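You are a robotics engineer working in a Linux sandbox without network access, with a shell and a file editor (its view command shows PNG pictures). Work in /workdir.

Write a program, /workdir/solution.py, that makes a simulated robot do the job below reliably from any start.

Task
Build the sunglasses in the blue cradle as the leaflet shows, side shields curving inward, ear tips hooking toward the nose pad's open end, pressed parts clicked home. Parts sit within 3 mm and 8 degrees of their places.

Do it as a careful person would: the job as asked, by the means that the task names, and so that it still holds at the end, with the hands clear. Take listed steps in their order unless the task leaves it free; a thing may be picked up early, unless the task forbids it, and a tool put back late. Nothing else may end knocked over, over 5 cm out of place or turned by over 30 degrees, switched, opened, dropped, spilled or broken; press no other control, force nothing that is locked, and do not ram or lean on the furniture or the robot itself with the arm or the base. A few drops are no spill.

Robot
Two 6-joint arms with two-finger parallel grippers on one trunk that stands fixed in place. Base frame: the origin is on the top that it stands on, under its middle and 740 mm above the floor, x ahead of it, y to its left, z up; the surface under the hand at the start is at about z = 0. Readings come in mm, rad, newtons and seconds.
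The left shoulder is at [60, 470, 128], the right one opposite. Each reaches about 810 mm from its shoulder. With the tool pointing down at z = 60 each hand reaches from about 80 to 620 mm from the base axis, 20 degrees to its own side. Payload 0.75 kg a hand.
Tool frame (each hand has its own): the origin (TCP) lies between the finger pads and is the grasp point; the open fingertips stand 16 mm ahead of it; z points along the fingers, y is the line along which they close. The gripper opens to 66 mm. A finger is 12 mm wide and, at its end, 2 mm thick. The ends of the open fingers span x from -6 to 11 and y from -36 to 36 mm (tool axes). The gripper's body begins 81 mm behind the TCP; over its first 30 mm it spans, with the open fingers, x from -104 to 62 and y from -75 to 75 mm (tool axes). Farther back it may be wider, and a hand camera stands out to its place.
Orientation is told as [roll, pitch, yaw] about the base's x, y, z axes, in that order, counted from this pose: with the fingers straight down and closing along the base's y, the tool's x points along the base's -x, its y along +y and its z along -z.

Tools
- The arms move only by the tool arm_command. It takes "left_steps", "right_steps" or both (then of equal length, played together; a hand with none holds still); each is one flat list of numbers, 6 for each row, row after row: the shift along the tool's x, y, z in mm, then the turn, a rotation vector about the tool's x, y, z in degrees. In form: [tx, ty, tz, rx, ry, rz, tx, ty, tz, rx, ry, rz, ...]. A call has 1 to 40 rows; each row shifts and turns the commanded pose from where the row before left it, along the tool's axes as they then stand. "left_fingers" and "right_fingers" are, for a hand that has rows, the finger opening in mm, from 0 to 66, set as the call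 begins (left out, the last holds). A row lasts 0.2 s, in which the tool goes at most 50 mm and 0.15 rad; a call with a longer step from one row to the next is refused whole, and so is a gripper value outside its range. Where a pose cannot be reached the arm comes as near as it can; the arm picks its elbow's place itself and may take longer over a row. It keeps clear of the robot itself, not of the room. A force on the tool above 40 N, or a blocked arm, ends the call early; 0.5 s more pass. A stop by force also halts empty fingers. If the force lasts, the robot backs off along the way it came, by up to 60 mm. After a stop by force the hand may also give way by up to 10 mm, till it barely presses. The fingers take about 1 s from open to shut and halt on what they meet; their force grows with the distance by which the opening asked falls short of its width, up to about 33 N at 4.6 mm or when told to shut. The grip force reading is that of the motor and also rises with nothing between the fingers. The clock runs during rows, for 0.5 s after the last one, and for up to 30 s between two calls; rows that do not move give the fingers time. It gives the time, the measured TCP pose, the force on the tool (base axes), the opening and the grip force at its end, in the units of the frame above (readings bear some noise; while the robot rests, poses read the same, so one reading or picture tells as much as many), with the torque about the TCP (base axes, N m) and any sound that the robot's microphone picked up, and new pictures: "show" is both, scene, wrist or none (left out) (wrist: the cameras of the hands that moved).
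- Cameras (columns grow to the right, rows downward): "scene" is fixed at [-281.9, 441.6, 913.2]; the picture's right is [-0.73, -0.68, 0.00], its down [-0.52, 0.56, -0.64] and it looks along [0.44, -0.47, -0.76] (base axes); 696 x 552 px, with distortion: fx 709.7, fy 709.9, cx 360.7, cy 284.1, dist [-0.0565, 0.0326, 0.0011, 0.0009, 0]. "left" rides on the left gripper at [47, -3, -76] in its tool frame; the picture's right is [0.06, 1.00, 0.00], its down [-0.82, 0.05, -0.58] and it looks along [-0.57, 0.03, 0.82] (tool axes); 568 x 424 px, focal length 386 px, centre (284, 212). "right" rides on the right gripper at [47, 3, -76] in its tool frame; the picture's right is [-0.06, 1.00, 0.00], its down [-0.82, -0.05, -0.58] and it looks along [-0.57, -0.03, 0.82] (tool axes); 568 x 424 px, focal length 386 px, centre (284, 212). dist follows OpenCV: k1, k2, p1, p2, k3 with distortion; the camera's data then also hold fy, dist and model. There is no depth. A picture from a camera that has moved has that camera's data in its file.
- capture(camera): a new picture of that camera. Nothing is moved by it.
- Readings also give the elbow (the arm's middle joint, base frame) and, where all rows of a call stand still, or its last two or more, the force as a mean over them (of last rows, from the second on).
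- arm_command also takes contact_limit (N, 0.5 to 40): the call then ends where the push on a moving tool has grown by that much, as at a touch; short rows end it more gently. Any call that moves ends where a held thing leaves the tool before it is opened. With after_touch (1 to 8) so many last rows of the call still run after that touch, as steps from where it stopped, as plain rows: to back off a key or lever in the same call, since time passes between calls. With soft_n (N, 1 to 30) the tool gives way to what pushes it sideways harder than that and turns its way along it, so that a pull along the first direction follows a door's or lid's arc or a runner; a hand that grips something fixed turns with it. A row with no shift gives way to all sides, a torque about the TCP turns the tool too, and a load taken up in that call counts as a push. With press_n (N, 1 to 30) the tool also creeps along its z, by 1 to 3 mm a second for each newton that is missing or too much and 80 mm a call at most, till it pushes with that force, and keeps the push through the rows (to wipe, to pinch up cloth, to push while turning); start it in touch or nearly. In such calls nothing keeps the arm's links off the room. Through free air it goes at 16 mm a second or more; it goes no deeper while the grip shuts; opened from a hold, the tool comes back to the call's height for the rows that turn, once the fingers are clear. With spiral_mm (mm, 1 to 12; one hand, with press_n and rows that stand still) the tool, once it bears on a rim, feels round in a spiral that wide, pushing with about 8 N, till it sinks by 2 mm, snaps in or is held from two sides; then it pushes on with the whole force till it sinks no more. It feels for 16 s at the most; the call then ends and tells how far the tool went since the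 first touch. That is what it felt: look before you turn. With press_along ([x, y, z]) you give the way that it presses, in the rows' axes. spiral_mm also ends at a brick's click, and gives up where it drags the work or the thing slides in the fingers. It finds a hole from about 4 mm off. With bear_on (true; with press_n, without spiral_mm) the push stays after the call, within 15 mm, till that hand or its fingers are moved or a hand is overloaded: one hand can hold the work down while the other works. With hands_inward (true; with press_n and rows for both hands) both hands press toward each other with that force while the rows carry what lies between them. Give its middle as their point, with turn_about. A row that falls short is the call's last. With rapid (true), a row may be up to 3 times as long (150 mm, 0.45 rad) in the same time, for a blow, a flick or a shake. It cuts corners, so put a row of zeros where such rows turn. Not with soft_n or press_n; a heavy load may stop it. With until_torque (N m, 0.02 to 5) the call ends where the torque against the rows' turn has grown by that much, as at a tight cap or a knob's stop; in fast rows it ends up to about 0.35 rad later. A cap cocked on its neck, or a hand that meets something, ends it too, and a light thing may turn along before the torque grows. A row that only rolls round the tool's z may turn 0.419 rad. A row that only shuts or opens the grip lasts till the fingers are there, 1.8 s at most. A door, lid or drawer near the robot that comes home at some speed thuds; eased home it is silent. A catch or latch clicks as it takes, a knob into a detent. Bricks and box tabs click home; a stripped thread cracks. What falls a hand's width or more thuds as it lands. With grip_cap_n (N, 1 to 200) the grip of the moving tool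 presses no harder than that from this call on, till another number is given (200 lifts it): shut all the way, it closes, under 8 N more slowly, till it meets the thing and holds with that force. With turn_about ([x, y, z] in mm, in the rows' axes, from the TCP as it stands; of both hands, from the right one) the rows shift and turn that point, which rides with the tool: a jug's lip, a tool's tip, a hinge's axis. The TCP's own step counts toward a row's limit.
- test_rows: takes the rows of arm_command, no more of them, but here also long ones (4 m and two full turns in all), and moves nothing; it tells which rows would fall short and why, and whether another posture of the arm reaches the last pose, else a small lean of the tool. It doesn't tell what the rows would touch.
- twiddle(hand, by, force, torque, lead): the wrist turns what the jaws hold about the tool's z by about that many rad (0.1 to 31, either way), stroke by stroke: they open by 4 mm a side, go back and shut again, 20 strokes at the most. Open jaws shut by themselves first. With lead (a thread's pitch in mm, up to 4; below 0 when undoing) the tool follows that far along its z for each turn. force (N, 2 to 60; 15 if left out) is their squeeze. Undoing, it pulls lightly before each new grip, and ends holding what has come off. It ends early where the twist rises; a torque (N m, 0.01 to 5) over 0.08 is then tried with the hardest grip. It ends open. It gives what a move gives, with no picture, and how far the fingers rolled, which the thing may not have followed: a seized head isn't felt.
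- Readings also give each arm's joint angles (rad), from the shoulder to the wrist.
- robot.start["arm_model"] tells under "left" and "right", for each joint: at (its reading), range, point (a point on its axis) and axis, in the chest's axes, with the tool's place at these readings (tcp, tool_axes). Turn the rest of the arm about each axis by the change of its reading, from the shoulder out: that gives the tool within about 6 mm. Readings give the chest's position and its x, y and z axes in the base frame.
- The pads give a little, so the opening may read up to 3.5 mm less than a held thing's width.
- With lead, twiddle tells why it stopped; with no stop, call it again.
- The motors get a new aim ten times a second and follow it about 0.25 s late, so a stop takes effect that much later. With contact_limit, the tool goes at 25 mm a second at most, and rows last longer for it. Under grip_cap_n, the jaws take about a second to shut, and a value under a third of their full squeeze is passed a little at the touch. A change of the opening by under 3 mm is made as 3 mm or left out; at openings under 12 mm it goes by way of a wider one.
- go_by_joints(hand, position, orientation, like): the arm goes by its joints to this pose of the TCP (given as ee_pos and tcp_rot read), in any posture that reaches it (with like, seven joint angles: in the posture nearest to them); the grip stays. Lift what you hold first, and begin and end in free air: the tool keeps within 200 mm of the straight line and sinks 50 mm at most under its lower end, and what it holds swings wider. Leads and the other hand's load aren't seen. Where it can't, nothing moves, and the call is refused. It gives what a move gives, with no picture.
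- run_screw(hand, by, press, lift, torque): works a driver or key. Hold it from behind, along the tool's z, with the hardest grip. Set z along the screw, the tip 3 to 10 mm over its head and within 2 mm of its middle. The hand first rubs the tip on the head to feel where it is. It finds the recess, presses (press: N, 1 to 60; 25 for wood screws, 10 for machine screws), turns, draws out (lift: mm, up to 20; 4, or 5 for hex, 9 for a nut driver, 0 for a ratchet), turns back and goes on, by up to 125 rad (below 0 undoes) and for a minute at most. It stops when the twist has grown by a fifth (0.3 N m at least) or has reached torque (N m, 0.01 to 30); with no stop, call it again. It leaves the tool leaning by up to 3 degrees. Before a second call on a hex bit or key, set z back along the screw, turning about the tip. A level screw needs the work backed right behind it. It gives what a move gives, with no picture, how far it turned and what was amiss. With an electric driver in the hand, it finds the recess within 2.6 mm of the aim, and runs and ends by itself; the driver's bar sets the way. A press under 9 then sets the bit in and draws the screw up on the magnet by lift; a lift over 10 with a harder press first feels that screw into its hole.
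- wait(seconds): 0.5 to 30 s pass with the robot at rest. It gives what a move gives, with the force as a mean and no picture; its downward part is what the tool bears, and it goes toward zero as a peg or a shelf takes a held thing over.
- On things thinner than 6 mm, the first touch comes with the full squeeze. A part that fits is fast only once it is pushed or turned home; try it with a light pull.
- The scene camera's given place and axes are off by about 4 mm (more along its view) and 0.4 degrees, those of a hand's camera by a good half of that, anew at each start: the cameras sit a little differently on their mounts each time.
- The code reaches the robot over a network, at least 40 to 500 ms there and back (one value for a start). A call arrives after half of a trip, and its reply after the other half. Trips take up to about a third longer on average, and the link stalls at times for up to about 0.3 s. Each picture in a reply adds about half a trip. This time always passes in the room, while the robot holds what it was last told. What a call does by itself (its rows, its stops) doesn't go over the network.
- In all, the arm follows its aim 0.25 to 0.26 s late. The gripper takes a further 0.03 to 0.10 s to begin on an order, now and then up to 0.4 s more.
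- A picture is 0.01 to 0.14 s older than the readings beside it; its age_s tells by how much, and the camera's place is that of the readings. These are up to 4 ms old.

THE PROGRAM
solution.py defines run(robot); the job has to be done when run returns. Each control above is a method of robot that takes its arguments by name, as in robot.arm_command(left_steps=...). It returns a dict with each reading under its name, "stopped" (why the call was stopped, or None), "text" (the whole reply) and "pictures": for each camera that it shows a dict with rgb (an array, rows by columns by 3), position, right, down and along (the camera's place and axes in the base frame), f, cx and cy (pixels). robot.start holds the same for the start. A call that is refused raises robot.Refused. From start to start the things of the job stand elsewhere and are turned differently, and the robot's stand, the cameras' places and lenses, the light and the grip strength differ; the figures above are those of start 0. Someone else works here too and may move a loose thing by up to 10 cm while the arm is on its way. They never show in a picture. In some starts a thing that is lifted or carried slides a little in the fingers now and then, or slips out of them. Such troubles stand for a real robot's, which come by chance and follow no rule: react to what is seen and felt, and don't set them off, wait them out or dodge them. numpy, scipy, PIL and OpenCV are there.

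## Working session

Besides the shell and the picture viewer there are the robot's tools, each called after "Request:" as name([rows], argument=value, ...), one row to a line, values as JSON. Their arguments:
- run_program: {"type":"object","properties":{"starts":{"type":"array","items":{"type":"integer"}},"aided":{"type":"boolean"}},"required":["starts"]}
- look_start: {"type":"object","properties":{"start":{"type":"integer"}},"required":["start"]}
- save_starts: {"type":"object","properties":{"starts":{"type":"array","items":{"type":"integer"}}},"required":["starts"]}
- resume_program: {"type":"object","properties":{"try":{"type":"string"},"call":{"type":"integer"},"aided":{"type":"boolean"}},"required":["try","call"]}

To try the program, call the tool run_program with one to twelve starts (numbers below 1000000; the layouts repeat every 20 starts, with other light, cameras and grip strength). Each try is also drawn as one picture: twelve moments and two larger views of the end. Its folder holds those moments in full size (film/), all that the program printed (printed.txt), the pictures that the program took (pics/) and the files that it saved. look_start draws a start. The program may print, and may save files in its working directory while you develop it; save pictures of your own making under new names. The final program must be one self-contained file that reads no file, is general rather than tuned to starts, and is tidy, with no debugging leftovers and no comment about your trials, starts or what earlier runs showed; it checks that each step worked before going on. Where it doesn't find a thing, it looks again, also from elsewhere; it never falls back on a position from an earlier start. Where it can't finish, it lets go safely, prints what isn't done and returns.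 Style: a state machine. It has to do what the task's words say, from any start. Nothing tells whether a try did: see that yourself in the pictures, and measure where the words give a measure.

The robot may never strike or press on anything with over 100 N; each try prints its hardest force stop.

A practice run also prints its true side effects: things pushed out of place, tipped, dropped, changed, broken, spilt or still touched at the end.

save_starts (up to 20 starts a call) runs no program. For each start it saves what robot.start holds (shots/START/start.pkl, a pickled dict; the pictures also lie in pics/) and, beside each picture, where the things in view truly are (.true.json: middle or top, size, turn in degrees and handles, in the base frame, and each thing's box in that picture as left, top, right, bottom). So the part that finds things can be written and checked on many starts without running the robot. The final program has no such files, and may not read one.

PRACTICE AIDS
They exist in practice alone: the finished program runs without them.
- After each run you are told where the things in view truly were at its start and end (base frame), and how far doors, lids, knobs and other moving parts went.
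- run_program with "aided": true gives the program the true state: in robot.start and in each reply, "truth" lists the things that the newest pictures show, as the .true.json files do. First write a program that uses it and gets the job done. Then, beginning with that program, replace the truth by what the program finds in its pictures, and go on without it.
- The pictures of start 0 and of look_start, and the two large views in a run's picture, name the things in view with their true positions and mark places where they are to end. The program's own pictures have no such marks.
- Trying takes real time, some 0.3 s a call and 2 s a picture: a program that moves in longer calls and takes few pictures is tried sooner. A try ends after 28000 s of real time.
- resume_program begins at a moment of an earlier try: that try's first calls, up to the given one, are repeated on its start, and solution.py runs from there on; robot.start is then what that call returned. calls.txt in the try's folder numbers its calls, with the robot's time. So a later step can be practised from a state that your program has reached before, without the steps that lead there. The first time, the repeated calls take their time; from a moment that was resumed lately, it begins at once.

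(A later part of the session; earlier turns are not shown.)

```bash
cd /workdir && for s in 105 107 111 113 118; do echo "--- $s"; awk '/== choose \[right shield\]/{c++} c>=1' runs/034_start$s/log.txt | awk '/yellow ear tip/{p=1} p' | grep -v 'track\|steps\|travel' | cut -c1-150 | head -36; done
```

```text
--- 105
== pick [yellow ear tip] t=949 call=616 cpu=62 wall=15:51:49
 grip 25 -> 25.0
 lower left 1.8 err [0.77 -0.4 ] rot [-0.7 -0.26 0.36] n 1 F [2.5 -6.7 -4.3] gap 25.0
 pic 89 L True [(0, 0.93, 135)] board [196.39 -27.5 ] 0.5 frame [-0.23 0.09 0.02]
 lower left 3.0 err [0.14 -0.26] rot [0.23 0.01 -0.27] n 6 F [0.9 -0.8 5.1] gap 25.0
 pic 90 L True [(0, 0.91, 112)] board [196.23 -27.51] 0.5 frame [-0.22 0.09 0.02]
 lower left -0.1 err [0.28 -0.25] rot [0.01 0.1 -0.08] n 5 F [-0.6 0.5 4.5] gap 25.0
 grip 0 -> 8.2
== lift [yellow ear tip] t=973 call=634 cpu=63 wall=15:52:13
 pic 91 L True [(0, 0.93, 70)] board [196.18 -27.56] 0.5 frame [-0.22 0.09 0.02]
 rise 40 n 6 worst [0.8 1.11] gap 8.2
 pic 92 L True [(0, 0.91, 135)] board [196.23 -27.25] 0.6 frame [-0.22 0.09 0.02]
== carry [yellow ear tip] t=982 call=642 cpu=64 wall=15:52:30
== insert [yellow ear tip] t=986 call=644 cpu=64 wall=15:52:36
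 lower left 0.1 err [-0.16 0.95] rot [-0.22 -0.21 0.3 ] n 2 F [1.6 -6.1 4.1] gap 8.2
 pic 93 L True [(0, 0.95, 342)] board [196.54 -27.09] 0.7 frame [-0.04 -0.33 -0.13]
 lower left 0.4 err [0.71 -0.55] rot [-0.15 0.4 0.21] n 3 F [1.1 -6.8 3.4] gap 8.2
 pic 94 L True [(0, 0.94, 321)] board [196.72 -27.11] 0.7 frame [-0.06 -0.42 -0.11]
 lower left 0.1 err [0.5 0.44] rot [0.1 -0.25 0.8 ] n 4 F [0. -2.8 4.1] gap 8.2
 lower left -1.3 err [-0.18 -0.26] rot [0.43 -0.33 0.91] n 6 F [-0.6 3.6 3. ] gap 8.2
 reply ['heard: snap']
 lower left 3.3 err [-0.92 0.52] rot [0.45 -0.21 0.66] n 7 F [1.2 -4.8 10.9] gap 8.2
 grip 33 -> 33.2
== check [yellow ear tip] t=1013 call=669 cpu=65 wall=15:53:17
== choose [yellow ear tip] t=1013 call=669 cpu=65 wall=15:53:17
 plan right pinch [0. 1. 0.] 9 tilt 10>10 cost 4.2 
== pick [green ear tip] t=1016 call=670 cpu=66 wall=15:53:22
 grip 25 -> 25.0
 lower left 0.7 err [0.01 0.16] rot [0.54 -0.08 -0.1 ] n 0 F [1.1 0.7 4.4] gap 25.0
 pic 95 R True [(0, 0.91, 140)] board [197.21 -27.12] 0.9 frame [-0.07 -0.41 -0.11]
 lower left 2.3 err [0.2 0.36] rot [-0.02 -0.27 -0.43] n 5 F [0.1 0.8 5.1] gap 25.0
 pic 96 R True [(0, 0.89, 133)] board [196.77 -27.05] 0.9 frame [-0.06 -0.42 -0.11]
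 lower left -0.1 err [0.11 -0.19] rot [-0.18 -0.09 -0.22] n 5 F [1.9 1.1 6.1] gap 25.0
 grip 0 -> 8.2
== lift [green ear tip] t=1038 call=686 cpu=66 wall=15:53:43
 pic 97 R True [(0, 0.89, 82)] board [196.64 -27.11] 0.9 frame [-0.06 -0.41 -0.11]
--- 107
== pick [yellow ear tip] t=773 call=570 cpu=49 wall=15:48:11
 grip 25 -> 25.0
 lower left -2.5 err [-0.04 0.18] rot [-0.38 -0.3 -0.07] n 0 F [1.9 -2.8 3.7] gap 25.0
 pic 75 L True [(0, 0.84, 159)] board [191.61 71.41] 0.4 frame [-0.12 0.7 0.17]
 lower left 3.5 err [-0.37 -0.51] rot [0.17 0.01 0.21] n 5 F [1.9 0.6 5.6] gap 25.0
 pic 76 L True [(0, 0.92, 123)] board [191.57 71.34] 0.5 frame [-0.11 0.7 0.16]
 lower left 0.4 err [0.34 0.46] rot [0.4 -0. 0.33] n 5 F [-0.2 -0.2 5.8] gap 25.0
 grip 0 -> 8.2
== lift [yellow ear tip] t=793 call=586 cpu=50 wall=15:48:35
 pic 77 L True [(0, 0.78, 83)] board [191.45 71.38] 0.5 frame [-0.11 0.7 0.16]
 rise 40 n 5 worst [1.55 0.75] gap 8.2
 pic 78 L True [(0, 0.87, 139)] board [191.56 71.43] 0.4 frame [-0.11 0.7 0.16]
== carry [yellow ear tip] t=800 call=593 cpu=50 wall=15:48:50
== insert [yellow ear tip] t=804 call=595 cpu=50 wall=15:48:57
 lower left 2.1 err [0.67 0.69] rot [0.53 -0.45 0.24] n 2 F [0.7 -2. 5.8] gap 8.2
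 pic 79 L True [(0, 0.93, 341)] board [192.09 71.53] 0.5 frame [-0.24 0.22 0.25]
 lower left 1.0 err [-0.45 0.17] rot [0.07 0.07 0.38] n 3 F [0. -0.9 5.2] gap 8.2
 pic 80 L True [(0, 0.93, 331)] board [192.24 71.53] 0.6 frame [-0.32 0.2 0.24]
 lower left -0.4 err [0.74 0.05] rot [0.25 0.76 -0.97] n 3 F [-0.2 -0.3 5.1] gap 8.2
 lower left -1.1 err [-0.38 0.31] rot [0.3 0.72 -0.67] n 6 F [-1. -0.1 5.4] gap 8.2
 reply ['heard: snap']
 lower left 4.0 err [-0.26 -0.9 ] rot [0.36 1. -0.7 ] n 6 F [-0.6 -2.2 7.8] gap 8.2
 grip 33 -> 33.1
== check [yellow ear tip] t=824 call=618 cpu=52 wall=15:49:47
== choose [yellow ear tip] t=824 call=618 cpu=52 wall=15:49:47
 plan right pinch [0. 1. 0.] 9 tilt 10>10 cost 5.0 
== pick [green ear tip] t=829 call=619 cpu=52 wall=15:49:51
 grip 25 -> 25.0
 lower left 0.9 err [-0.62 -2.06] rot [0.16 -0.03 -0.03] n 0 F [-3.9 -7.2 1. ] gap 25.0
 pic 81 R True [(0, 0.88, 137)] board [192.36 72.36] 0.7 frame [-0.32 0.2 0.24]
 lower left 3.1 err [-0. -0.05] rot [-0.1 0.03 -0.08] n 5 F [1.1 2.3 4.8] gap 25.0
 pic 82 R True [(0, 0.89, 123)] board [192.3 72.24] 0.7 frame [-0.32 0.2 0.24]
 lower left -1.2 err [0.18 0.1 ] rot [-0.08 -0.24 -0.32] n 6 F [0.6 1. 5.3] gap 25.0
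 grip 0 -> 8.2
== lift [green ear tip] t=850 call=636 cpu=53 wall=15:50:14
 pic 83 R True [(0, 0.85, 79)] board [192.22 72.32] 0.7 frame [-0.32 0.2 0.24]
--- 111
== pick [yellow ear tip] t=783 call=508 cpu=44 wall=15:48:36
 grip 25 -> 25.0
 lower left 1.5 err [-0.8 1.31] rot [-0.31 -0.19 -0.09] n 0 F [-2.1 4. 2.1] gap 25.0
 pic 67 L True [(0, 0.9, 133)] board [192.17 -29.34] -0.1 frame [-0.16 0.27 -0.46]
 lower left 3.5 err [0.19 0.31] rot [0.44 0.08 0.16] n 5 F [0.5 -1.1 5.3] gap 25.0
 pic 68 L True [(0, 0.94, 127)] board [192.06 -29.33] -0.1 frame [-0.16 0.27 -0.47]
 lower left -1.2 err [-0.66 -0.12] rot [0.08 -0.17 0.08] n 5 F [0.2 0.2 4.2] gap 25.0
 grip 0 -> 8.2
== lift [yellow ear tip] t=806 call=524 cpu=44 wall=15:49:03
 pic 69 L True [(0, 0.87, 70)] board [192. -29.3] -0.1 frame [-0.16 0.27 -0.47]
 rise 40 n 5 worst [0.44 0.69] gap 8.2
 pic 70 L True [(0, 0.87, 147)] board [191.78 -29.12] -0.0 frame [-0.15 0.27 -0.47]
== carry [yellow ear tip] t=815 call=531 cpu=45 wall=15:49:23
== insert [yellow ear tip] t=819 call=533 cpu=45 wall=15:49:30
 lower left 0.3 err [1.3 0.46] rot [-0.5 -0.19 -0.07] n 1 F [2. -10. 2.4] gap 8.2
 pic 71 L True [(0, 0.95, 334)] board [192.07 -29.11] 0.0 frame [-0.21 -0.14 -0.57]
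 lower left 1.5 err [-0.19 -0.28] rot [-0.16 0.03 0.12] n 3 F [0.8 -4.8 3.2] gap 8.2
 pic 72 L True [(0, 0.95, 324)] board [192.17 -29.16] 0.0 frame [-0.26 -0.21 -0.61]
 lower left -0.2 err [-0.12 -0.45] rot [0.12 -1. -0.47] n 3 F [1.1 -4. 3.3] gap 8.2
 lower left 0.3 err [-0.2 0.35] rot [0.57 -0.87 -0.4 ] n 5 F [0.9 -4.3 7.4] gap 8.2
 reply ['heard: snap']
 lower left 3.4 err [0.16 0.33] rot [0.56 -0.8 -0.41] n 8 F [-0.5 0.7 8.3] gap 8.2
 grip 33 -> 33.1
== check [yellow ear tip] t=846 call=556 cpu=47 wall=15:50:36
== choose [yellow ear tip] t=846 call=556 cpu=47 wall=15:50:36
 plan right pinch [0. 1. 0.] 9 tilt 10>10 cost 4.2 
== pick [green ear tip] t=850 call=557 cpu=47 wall=15:50:42
 grip 25 -> 25.0
 lower left -2.0 err [0.95 -0.18] rot [0.86 -0.7 0.14] n 0 F [-1. -1.6 3.4] gap 25.0
 pic 73 R True [(0, 0.93, 135)] board [191.99 -28.76] 0.1 frame [-0.26 -0.22 -0.61]
 lower left 3.5 err [0.59 1.01] rot [-0.03 0.16 -0.16] n 5 F [-0.1 1.6 5.6] gap 25.0
 pic 74 R True [(0, 0.91, 116)] board [191.68 -28.81] 0.1 frame [-0.26 -0.22 -0.61]
 lower left -0.2 err [-0.86 0.26] rot [-0.02 0.22 0.09] n 5 F [1. 1.2 6. ] gap 25.0
 grip 0 -> 8.2
== lift [green ear tip] t=873 call=573 cpu=48 wall=15:51:07
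 pic 75 R True [(0, 0.93, 71)] board [191.53 -28.84] 0.2 frame [-0.26 -0.21 -0.61]
--- 113
== pick [yellow ear tip] t=856 call=500 cpu=44 wall=15:49:43
 grip 25 -> 25.1
 lower left 1.2 err [-0.99 1.72] rot [-0.01 0.12 -0.28] n 0 F [-2.4 6. 0.7] gap 25.1
 pic 67 L True [(0, 0.87, 136)] board [197.12 -30.66] -0.1 frame [-0.24 -0.1 0.91]
 lower left 3.5 err [-0.92 0.56] rot [0.2 0.13 -0.05] n 6 F [1.6 -1.4 5.8] gap 25.1
 pic 68 L True [(0, 0.92, 128)] board [197.09 -30.66] -0.0 frame [-0.24 -0.1 0.91]
 lower left -0.1 err [0.75 0.18] rot [0.03 -0.25 -0.06] n 5 F [1.2 -2.5 6.3] gap 25.1
 grip 0 -> 8.1
== lift [yellow ear tip] t=883 call=517 cpu=44 wall=15:50:07
 pic 69 L True [(0, 0.92, 74)] board [197.07 -30.59] -0.0 frame [-0.24 -0.1 0.91]
 rise 40 n 5 worst [1.59 0.75] gap 8.1
 pic 70 L True [(0, 0.93, 162)] board [196.95 -30.43] -0.0 frame [-0.24 -0.1 0.91]
== carry [yellow ear tip] t=894 call=524 cpu=45 wall=15:50:27
== insert [yellow ear tip] t=898 call=526 cpu=45 wall=15:50:35
 lower left 0.6 err [-0.09 0.66] rot [-0.28 -0.2 -0.22] n 2 F [3.5 -8.6 3.1] gap 8.1
 pic 71 L True [(0, 0.96, 346)] board [197.24 -30.24] 0.0 frame [-0.04 -0.62 0.76]
 lower left -0.3 err [1.28 -0.51] rot [-0.08 -0.26 -0.31] n 3 F [1.6 -8.1 2.7] gap 8.1
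 pic 72 L True [(0, 0.94, 339)] board [197.33 -30.25] 0.0 frame [-0.07 -0.7 0.75]
 lower left -1.3 err [-0.25 -0.15] rot [0.38 -0.13 -0.37] n 5 F [1. -4.8 4.5] gap 8.1
 lower left 0.3 err [-0.47 0.5 ] rot [0.66 -0.04 -0.33] n 7 F [0. -3. 8.4] gap 8.1
 reply ['heard: snap']
 lower left 2.9 err [-0.32 -0.35] rot [0.8 0.2 -0.07] n 7 F [0.8 -2.4 9.2] gap 8.1
 grip 33 -> 32.9
== check [yellow ear tip] t=933 call=553 cpu=47 wall=15:51:49
== choose [yellow ear tip] t=933 call=553 cpu=47 wall=15:51:49
 plan right pinch [0. 1. 0.] 9 tilt 10>10 cost 4.2 
== pick [green ear tip] t=937 call=554 cpu=47 wall=15:51:53
 grip 25 -> 25.1
 lower left 0.8 err [0.07 0.52] rot [0.47 -0.18 -0.23] n 0 F [-0.2 0.7 4.5] gap 25.1
 pic 73 R True [(0, 0.94, 134)] board [197.86 -30.23] 0.2 frame [-0.07 -0.7 0.75]
 lower left 3.1 err [-0.29 -0.36] rot [0.4 -0.28 -0.34] n 5 F [0.5 1.3 5.6] gap 25.1
 pic 74 R True [(0, 0.9, 123)] board [197.59 -30.13] 0.2 frame [-0.07 -0.7 0.75]
 lower left -1.4 err [0.46 0.39] rot [-0.13 -0.28 0.18] n 5 F [1.7 3. 3.3] gap 25.1
 grip 0 -> 8.1
== lift [green ear tip] t=963 call=570 cpu=47 wall=15:52:16
 pic 75 R True [(0, 0.92, 77)] board [197.39 -30.19] 0.2 frame [-0.07 -0.7 0.75]
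--- 118
== pick [yellow ear tip] t=634 call=494 cpu=44 wall=15:45:46
 grip 25 -> 25.0
 lower left -0.5 err [1.02 -0.13] rot [-0.25 -0.37 0.18] n 0 F [0.8 0. 6.2] gap 25.0
 pic 67 L True [(0, 0.91, 153)] board [195.51 22.49] 0.3 frame [-0.69 0.72 -0.59]
 lower left 2.9 err [0.52 -1.14] rot [0.05 0.23 0.46] n 5 F [-0.1 -1.2 5.5] gap 25.0
 pic 68 L True [(0, 0.94, 129)] board [195.42 22.46] 0.3 frame [-0.69 0.72 -0.59]
 lower left -1.1 err [-0.47 -0.22] rot [0.12 -0.25 -0.33] n 5 F [-0.3 -2.1 5.9] gap 25.0
 grip 0 -> 8.0
== lift [yellow ear tip] t=652 call=510 cpu=45 wall=15:46:08
 pic 69 L True [(0, 0.9, 83)] board [195.3 22.43] 0.3 frame [-0.69 0.72 -0.59]
 rise 40 n 5 worst [0.5 0.95] gap 8.0
 pic 70 L True [(0, 0.92, 159)] board [195.54 22.76] 0.3 frame [-0.69 0.72 -0.59]
== carry [yellow ear tip] t=659 call=517 cpu=45 wall=15:46:24
== insert [yellow ear tip] t=663 call=519 cpu=46 wall=15:46:31
 lower left 2.1 err [-0.65 1.18] rot [-0.37 -0.02 0.24] n 2 F [0.8 -4. 4.9] gap 8.0
 pic 71 L True [(0, 0.95, 345)] board [196.01 22.75] 0.4 frame [-0.15 0.22 -0.86]
 lower left -0.8 err [0.05 -0.49] rot [-0.03 0.12 0.62] n 4 F [1.3 -3.6 5.1] gap 8.0
 pic 72 L True [(0, 0.94, 332)] board [196.16 22.77] 0.4 frame [-0.19 0.21 -0.87]
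 lower left -0.2 err [-0.27 0.76] rot [0.37 0.17 0.37] n 3 F [0.7 -1.4 5.2] gap 8.0
 lower left -1.6 err [0.64 -0.22] rot [0.49 0.15 0.44] n 5 F [0.4 -5.1 7.3] gap 8.0
 reply ['heard: snap']
 lower left 4.4 err [0.2 0.31] rot [0.6 0.14 0.27] n 6 F [0.4 -5.5 9.9] gap 8.0
 grip 33 -> 33.0
== check [yellow ear tip] t=684 call=542 cpu=47 wall=15:47:20
== choose [yellow ear tip] t=684 call=542 cpu=47 wall=15:47:20
 plan right pinch [0. 1. 0.] 9 tilt 10>10 cost 4.5 
== pick [green ear tip] t=687 call=543 cpu=47 wall=15:47:24
 grip 25 -> 25.0
 lower left 0.7 err [0.47 -0.44] rot [0.34 -0.11 -0.27] n 0 F [-5.1 -7.9 -0.8] gap 25.0
 pic 73 R True [(0, 0.94, 139)] board [196.2 23.12] 0.4 frame [-0.19 0.21 -0.87]
 lower left 3.4 err [-0.09 -0.13] rot [-0.32 0.15 0.27] n 5 F [0.6 2.2 4.9] gap 25.0
 pic 74 R True [(0, 0.89, 125)] board [196.13 22.71] 0.5 frame [-0.19 0.21 -0.87]
 lower left 0.2 err [-0.25 -0.47] rot [-0.3 0. 0.47] n 5 F [0.5 0.5 4.7] gap 25.0
 grip 0 -> 8.0
== lift [green ear tip] t=706 call=559 cpu=48 wall=15:47:46
 pic 75 R True [(0, 0.9, 81)] board [196.13 22.63] 0.5 frame [-0.19 0.21 -0.87]
```

View /workdir/runs/034_start107/film.png

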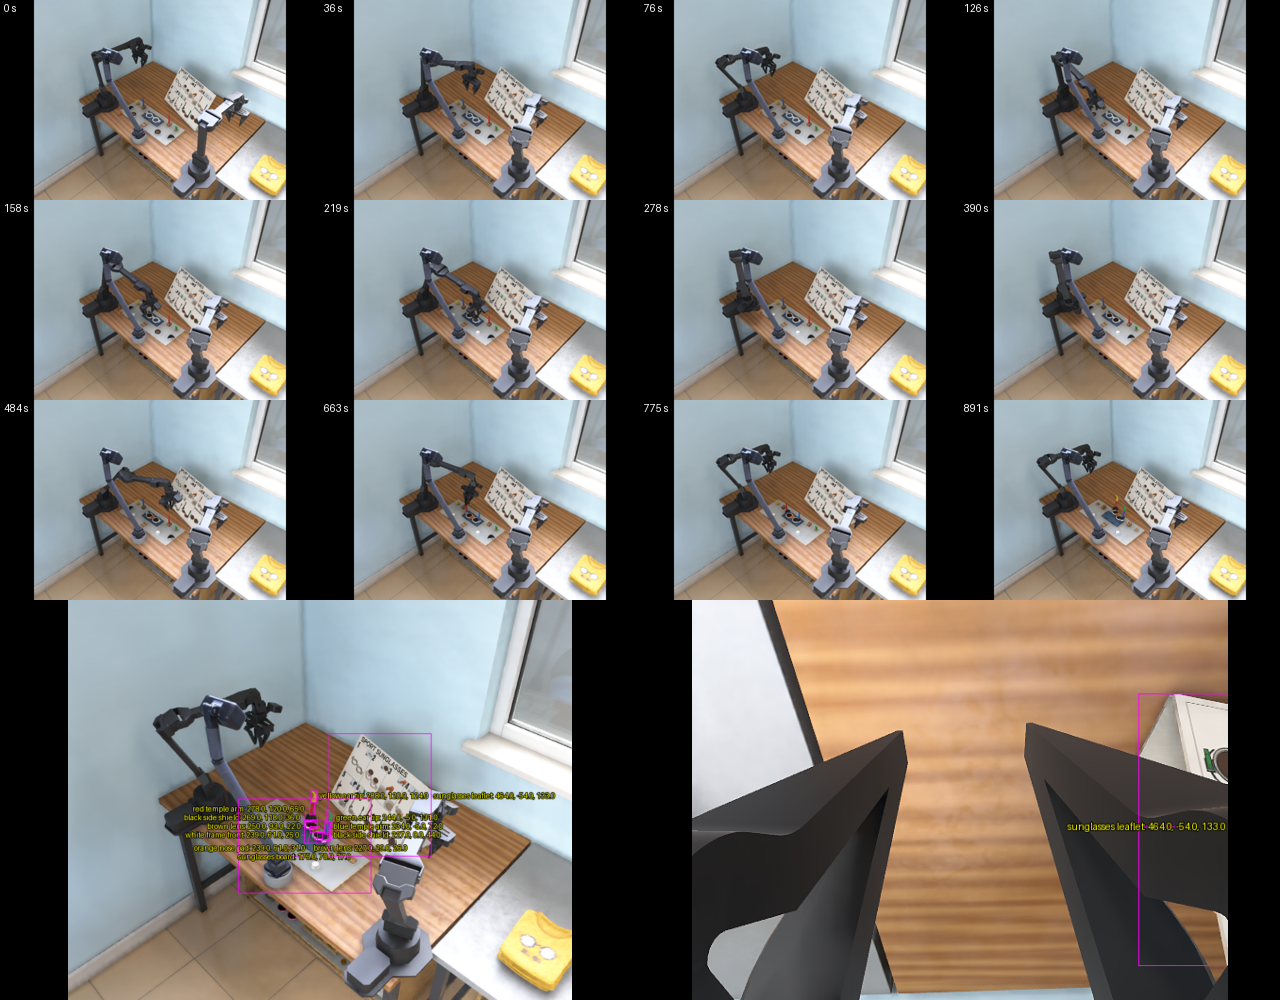

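```bash
cd /workdir && echo 117; grep -B14 -A4 -m1 'no clear way' runs/034_start117/log.txt | cut -c1-200; echo 107; grep -B3 'out of reach' runs/034_start107/log.txt | cut -c1-330; grep 'plan' runs/034_start107/log.txt; echo 106; grep -B5 -A1 'not where' runs/034_start106/log.txt | cut -c1-200;  echo 105; grep -B5 -A1 'not where' runs/034_start105/log.txt | cut -c1-200; grep -h leaflet runs/034*/log.txt
```

```text
117
 pic 79 L True [(0, 0.97, 345)] board [191.55 17.93] -0.0 frame [-0.34 -0.47 0.05]
 track black moved [0.15 -0.01 -0.25] [-0.07 -0.29 -0.02] at [2.86 -65.81 124.88] out 0.82/0.88 filled 1.00
 track blue moved [-0.1 -0.12 -0.01] [0.04 -0.02 0.03] at [3.92 -66.09 19.99] out 0.85/0.95 filled 0.98
 lower left -3.3 err [-0.75 -0.19] rot [-0.34 0.02 -0.26] n 5 F [6.6 -27.2 5.3] gap 10.0
 steps 0.8,-0.2,-1.4/5 0.3,-0.1,-1.4/4 -0.7,-0.1,-1.6/3 -0.8,0.2,-1.7/3 -0.7,-0.2,3.3/5
 lower left -0.1 err [-0.08 0.14] rot [-0.29 0.12 -0.59] n 8 F [5.7 -23.8 4.1] gap 10.0
 steps -0.8,-0.2,-17.0/6 -0.7,-1.0,-13.0/3 -0.9,-0.1,-13.0/3 -0.4,0.1,-10.4/4 -0.0,-0.4,-5.8/5 -0.1,0.0,-5.0/4 -0.3,0.6,-3.7/5 -0.1,0.1,0.1/4
 lower left 0.8 err [-0.46 0.2 ] rot [0.43 0.09 -0.03] n 12 F [1.2 -6.7 4.5] gap 10.0
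 grip 35.1 -> 35.2
 rise 30 n 6 worst [0.42 1.21] gap 35.2
== check [right shield] t=893 call=584 cpu=64 wall=15:50:41
 pic 80 L True [(0, 0.9, 188)] board [191.62 17.07] -0.0 frame [-0.14 -0.09 0.01]
 track black moved [0.03 -0.52 0.16] [-0.14 -0.43 0.07] at [4.11 -66.55 30.17] out 0.91/0.92 filled 0.99
== choose [right shield] t=894 call=585 cpu=65 wall=15:50:43
!! yellow ear tip: there is no clear way for the hand
== recover [yellow ear tip] t=894 call=585 cpu=65 wall=15:50:43
== choose [yellow ear tip] t=894 call=585 cpu=65 wall=15:50:43
!! yellow ear tip: there is no clear way for the hand
== recover [yellow ear tip] t=894 call=585 cpu=65 wall=15:50:44
107
 pic 34 L False [(0, 0.0, 0)] board [190.76 71.32] 0.6 frame [0.3 -0.62 0.13]
 track orange moved [0.01 0.26 -0.69] [-0.65 -0.26 -1.07] at [-132.02 225.71 1.41] out 0.59/0.67 filled 1.00
 joints [-2.06 -0.21 2.61 0.4 0.94 1.01] gap 23.0 F [1. -2. 5.9]
!! nose pad: a move ended early: out of reach
--
 pic 36 L True [(0, 0.94, 83)] board [190.64 70.89] 0.7 frame [0.3 -0.62 0.13]
 track orange moved [0.16 -0.17 0.52] [0.82 0.42 0.79] at [-129.62 225.71 1.88] out 0.47/0.68 filled 1.00
 joints [-2.05 -0.19 2.61 0.44 0.95 -2.16] gap 23.0 F [-0.8 -0.6 3.8]
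!! nose pad: a move ended early: out of reach
--
 pic 38 L True [(0, 0.91, 35)] board [190.45 70.72] 0.7 frame [0.3 -0.62 0.13]
 track orange moved [0.09 0.5 -0.5 ] [-0.86 1.09 -0.19] at [-131.75 226.59 1.13] out 0.62/0.67 filled 1.00
 joints [-2.06 -0.21 2.62 0.39 0.94 1.02] gap 23.0 F [-0.7 -0.8 5.4]
!! nose pad: a move ended early: out of reach
--
 pic 40 L True [(0, 0.98, 61)] board [190.57 71.2 ] 0.7 frame [0.67 -0.6 -0.1 ]
 track orange moved [-1.19 0.07 1.18] [-0.14 -0.25 -0.04] at [-132.92 225.28 4.17] out 0.73/0.80 filled 1.00
 joints [-2.41 0.08 2.54 0.64 1.26 -2.63] gap 23.0 F [-4.3 -5.2 5.5]
!! nose pad: a move ended early: out of reach
 plan left pinch [1. 0. 0.] 42 tilt 0>0 cost 2.7 
 plan left pinch [1. 0. 0.] 42 tilt 0>0 cost 4.1 
 plan left pinch [0. 1. 0.] 12.1 tilt 24>0 cost 3.7 
 plan left pinch [0. 1. 0.] 12.1 tilt 24>0 cost 4.8 
 plan left pinch [0. 1. 0.] 12.1 tilt 25>0 cost 9.1 
 plan left pinch [0. 1. 0.] 12.1 tilt 53>30 cost 9.9 
 plan left pinch [0. 1. 0.] 12.1 tilt 23>0 cost 9.0 
 plan left pinch [1. 0. 0.] 11.8 tilt 10>10 cost 3.8 
 plan left pinch [1. 0. 0.] 11.8 tilt 0>0 cost 2.9 
 plan left pinch [0. 1. 0.] 11.1 tilt 20>20 cost 4.4 
 plan right pinch [0. 1. 0.] 11.1 tilt 10>10 cost 6.1 
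 plan left pinch [0. 1. 0.] 9 tilt 10>10 cost 4.0 
 plan right pinch [0. 1. 0.] 9 tilt 10>10 cost 5.0 
106
 grip 28.1 -> 27.9
 travel left to [278. 168. 81.] err [0.8 -2.7 6.9]
 lower left 1.8 err [-0.27 0.98] rot [-0.31 -0.24 0.07] n 0 F [-4.2 4.7 2.7] gap 27.9
 pic 33 L True [(0, 0.94, 118)] board [196.84 19.13] -0.3 frame [-0.45 0.4 0.09]
 track orange NONE moved [0. 0. 0.] [0. 0. 0.] at [73.76 155.83 12.78] out 0.06/0.08 filled 0.00
!! nose pad: it is not where it was
== recover [nose pad] t=307 call=174 cpu=23 wall=15:37:23
--
 grip 28.1 -> 27.9
 travel left to [306. 241. 120.] err [3.3 -2. 6.6]
 lower left 0.0 err [0.4 0.57] rot [-0.6 -0.62 -0.05] n 0 F [-7. 7.2 -2.4] gap 27.9
 pic 46 L True [(0, 0.98, 49)] board [196.7 19.04] -0.4 frame [-0.35 0.43 0.09]
 track orange NONE moved [0. 0. 0.] [0. 0. 0.] at [108.11 217.96 0.04] out 0.17/0.18 filled 1.00
!! nose pad: it is not where it was
== recover [nose pad] t=391 call=207 cpu=29 wall=15:39:05
--
 grip 28.1 -> 27.9
 travel left to [303. 229. 79.] err [2.3 -3.2 5.7]
 lower left 1.3 err [-1.75 0.83] rot [-0.24 -0.02 0.38] n 0 F [-3.9 3.6 1.7] gap 27.9
 pic 59 L True [(0, 1.0, 98)] board [196.66 19.08] -0.5 frame [-0.34 0.41 0.09]
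 track orange NONE moved [0. 0. 0.] [0. 0. 0.] at [108.05 217.88 0.13] out 0.06/0.06 filled 1.00
!! nose pad: it is not where it was
== recover [nose pad] t=471 call=238 cpu=36 wall=15:40:33
105
 grip 28.1 -> 28.1
 travel right to [155. -222. 69.] err [1.7 3.4 4.6]
 lower left -0.8 err [0.86 0.44] rot [0.75 -0.31 0.01] n 0 F [-1.1 -1.7 4.5] gap 28.1
 pic 40 R True [(0, 0.95, 87)] board [195.58 -27.64] 0.8 frame [0.3 0.68 0.26]
 track orange NONE moved [0. 0. 0.] [0. 0. 0.] at [-43.08 -198.07 8.93] out 0.00/0.00 filled 0.00
!! nose pad: it is not where it was
== recover [nose pad] t=403 call=238 cpu=36 wall=15:39:37
 leaflet [483.07 -13.36 0. 0. 0. -8. ] {1: np.float64(584.0), -1: np.float64(636.0)}
 leaflet [483.07 -9.36 0. 0. 0. -8. ] {1: np.float64(584.0), -1: np.float64(640.0)}
 leaflet [463.07 -26.64 0. 0. 0. 8. ] {1: np.float64(624.0), -1: np.float64(596.0)}
 leaflet [463.07 -26.64 0. 0. 0. 8. ] {1: np.float64(624.0), -1: np.float64(592.0)}
 leaflet [459.07 -2.64 0. 0. 0. 8. ] {1: np.float64(624.0), -1: np.float64(592.0)}
 leaflet [462.54 -23.33 0. 0. 0. 10. ] {1: np.float64(624.0), -1: np.float64(600.0)}
 leaflet [465.15 -43.22 0. 0. 0. -14. ] {1: np.float64(680.0), -1: 580.0}
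 leaflet [427.47 -117.97 0. 0. 0. 6. ] {1: 580.0, -1: np.float64(648.0)}
 leaflet [459.77 -134.7 0. 0. 0. -4. ] {1: 580.0, -1: np.float64(640.0)}
 leaflet [483.47 29.97 0. 0. 0. -6. ] {1: 580.0, -1: np.float64(640.0)}
 leaflet [463.47 -141.97 0. 0. 0. 6. ] {1: 580.0, -1: np.float64(640.0)}
 leaflet [515.47 10.03 0. 0. 0. 6. ] {1: 580.0, -1: np.float64(640.0)}
 leaflet [475.47 -77.97 0. 0. 0. 6. ] {1: 580.0, -1: np.float64(640.0)}
 leaflet [449.9 59.96 0. 0. 0. 12. ] {1: np.float64(624.0), -1: np.float64(592.0)}
 leaflet [520.28 37.54 0. 0. 0. -16. ] {1: np.float64(632.0), -1: np.float64(588.0)}
 leaflet [465.9 36.04 0. 0. 0. -12. ] {1: np.float64(676.0), -1: 580.0}
```

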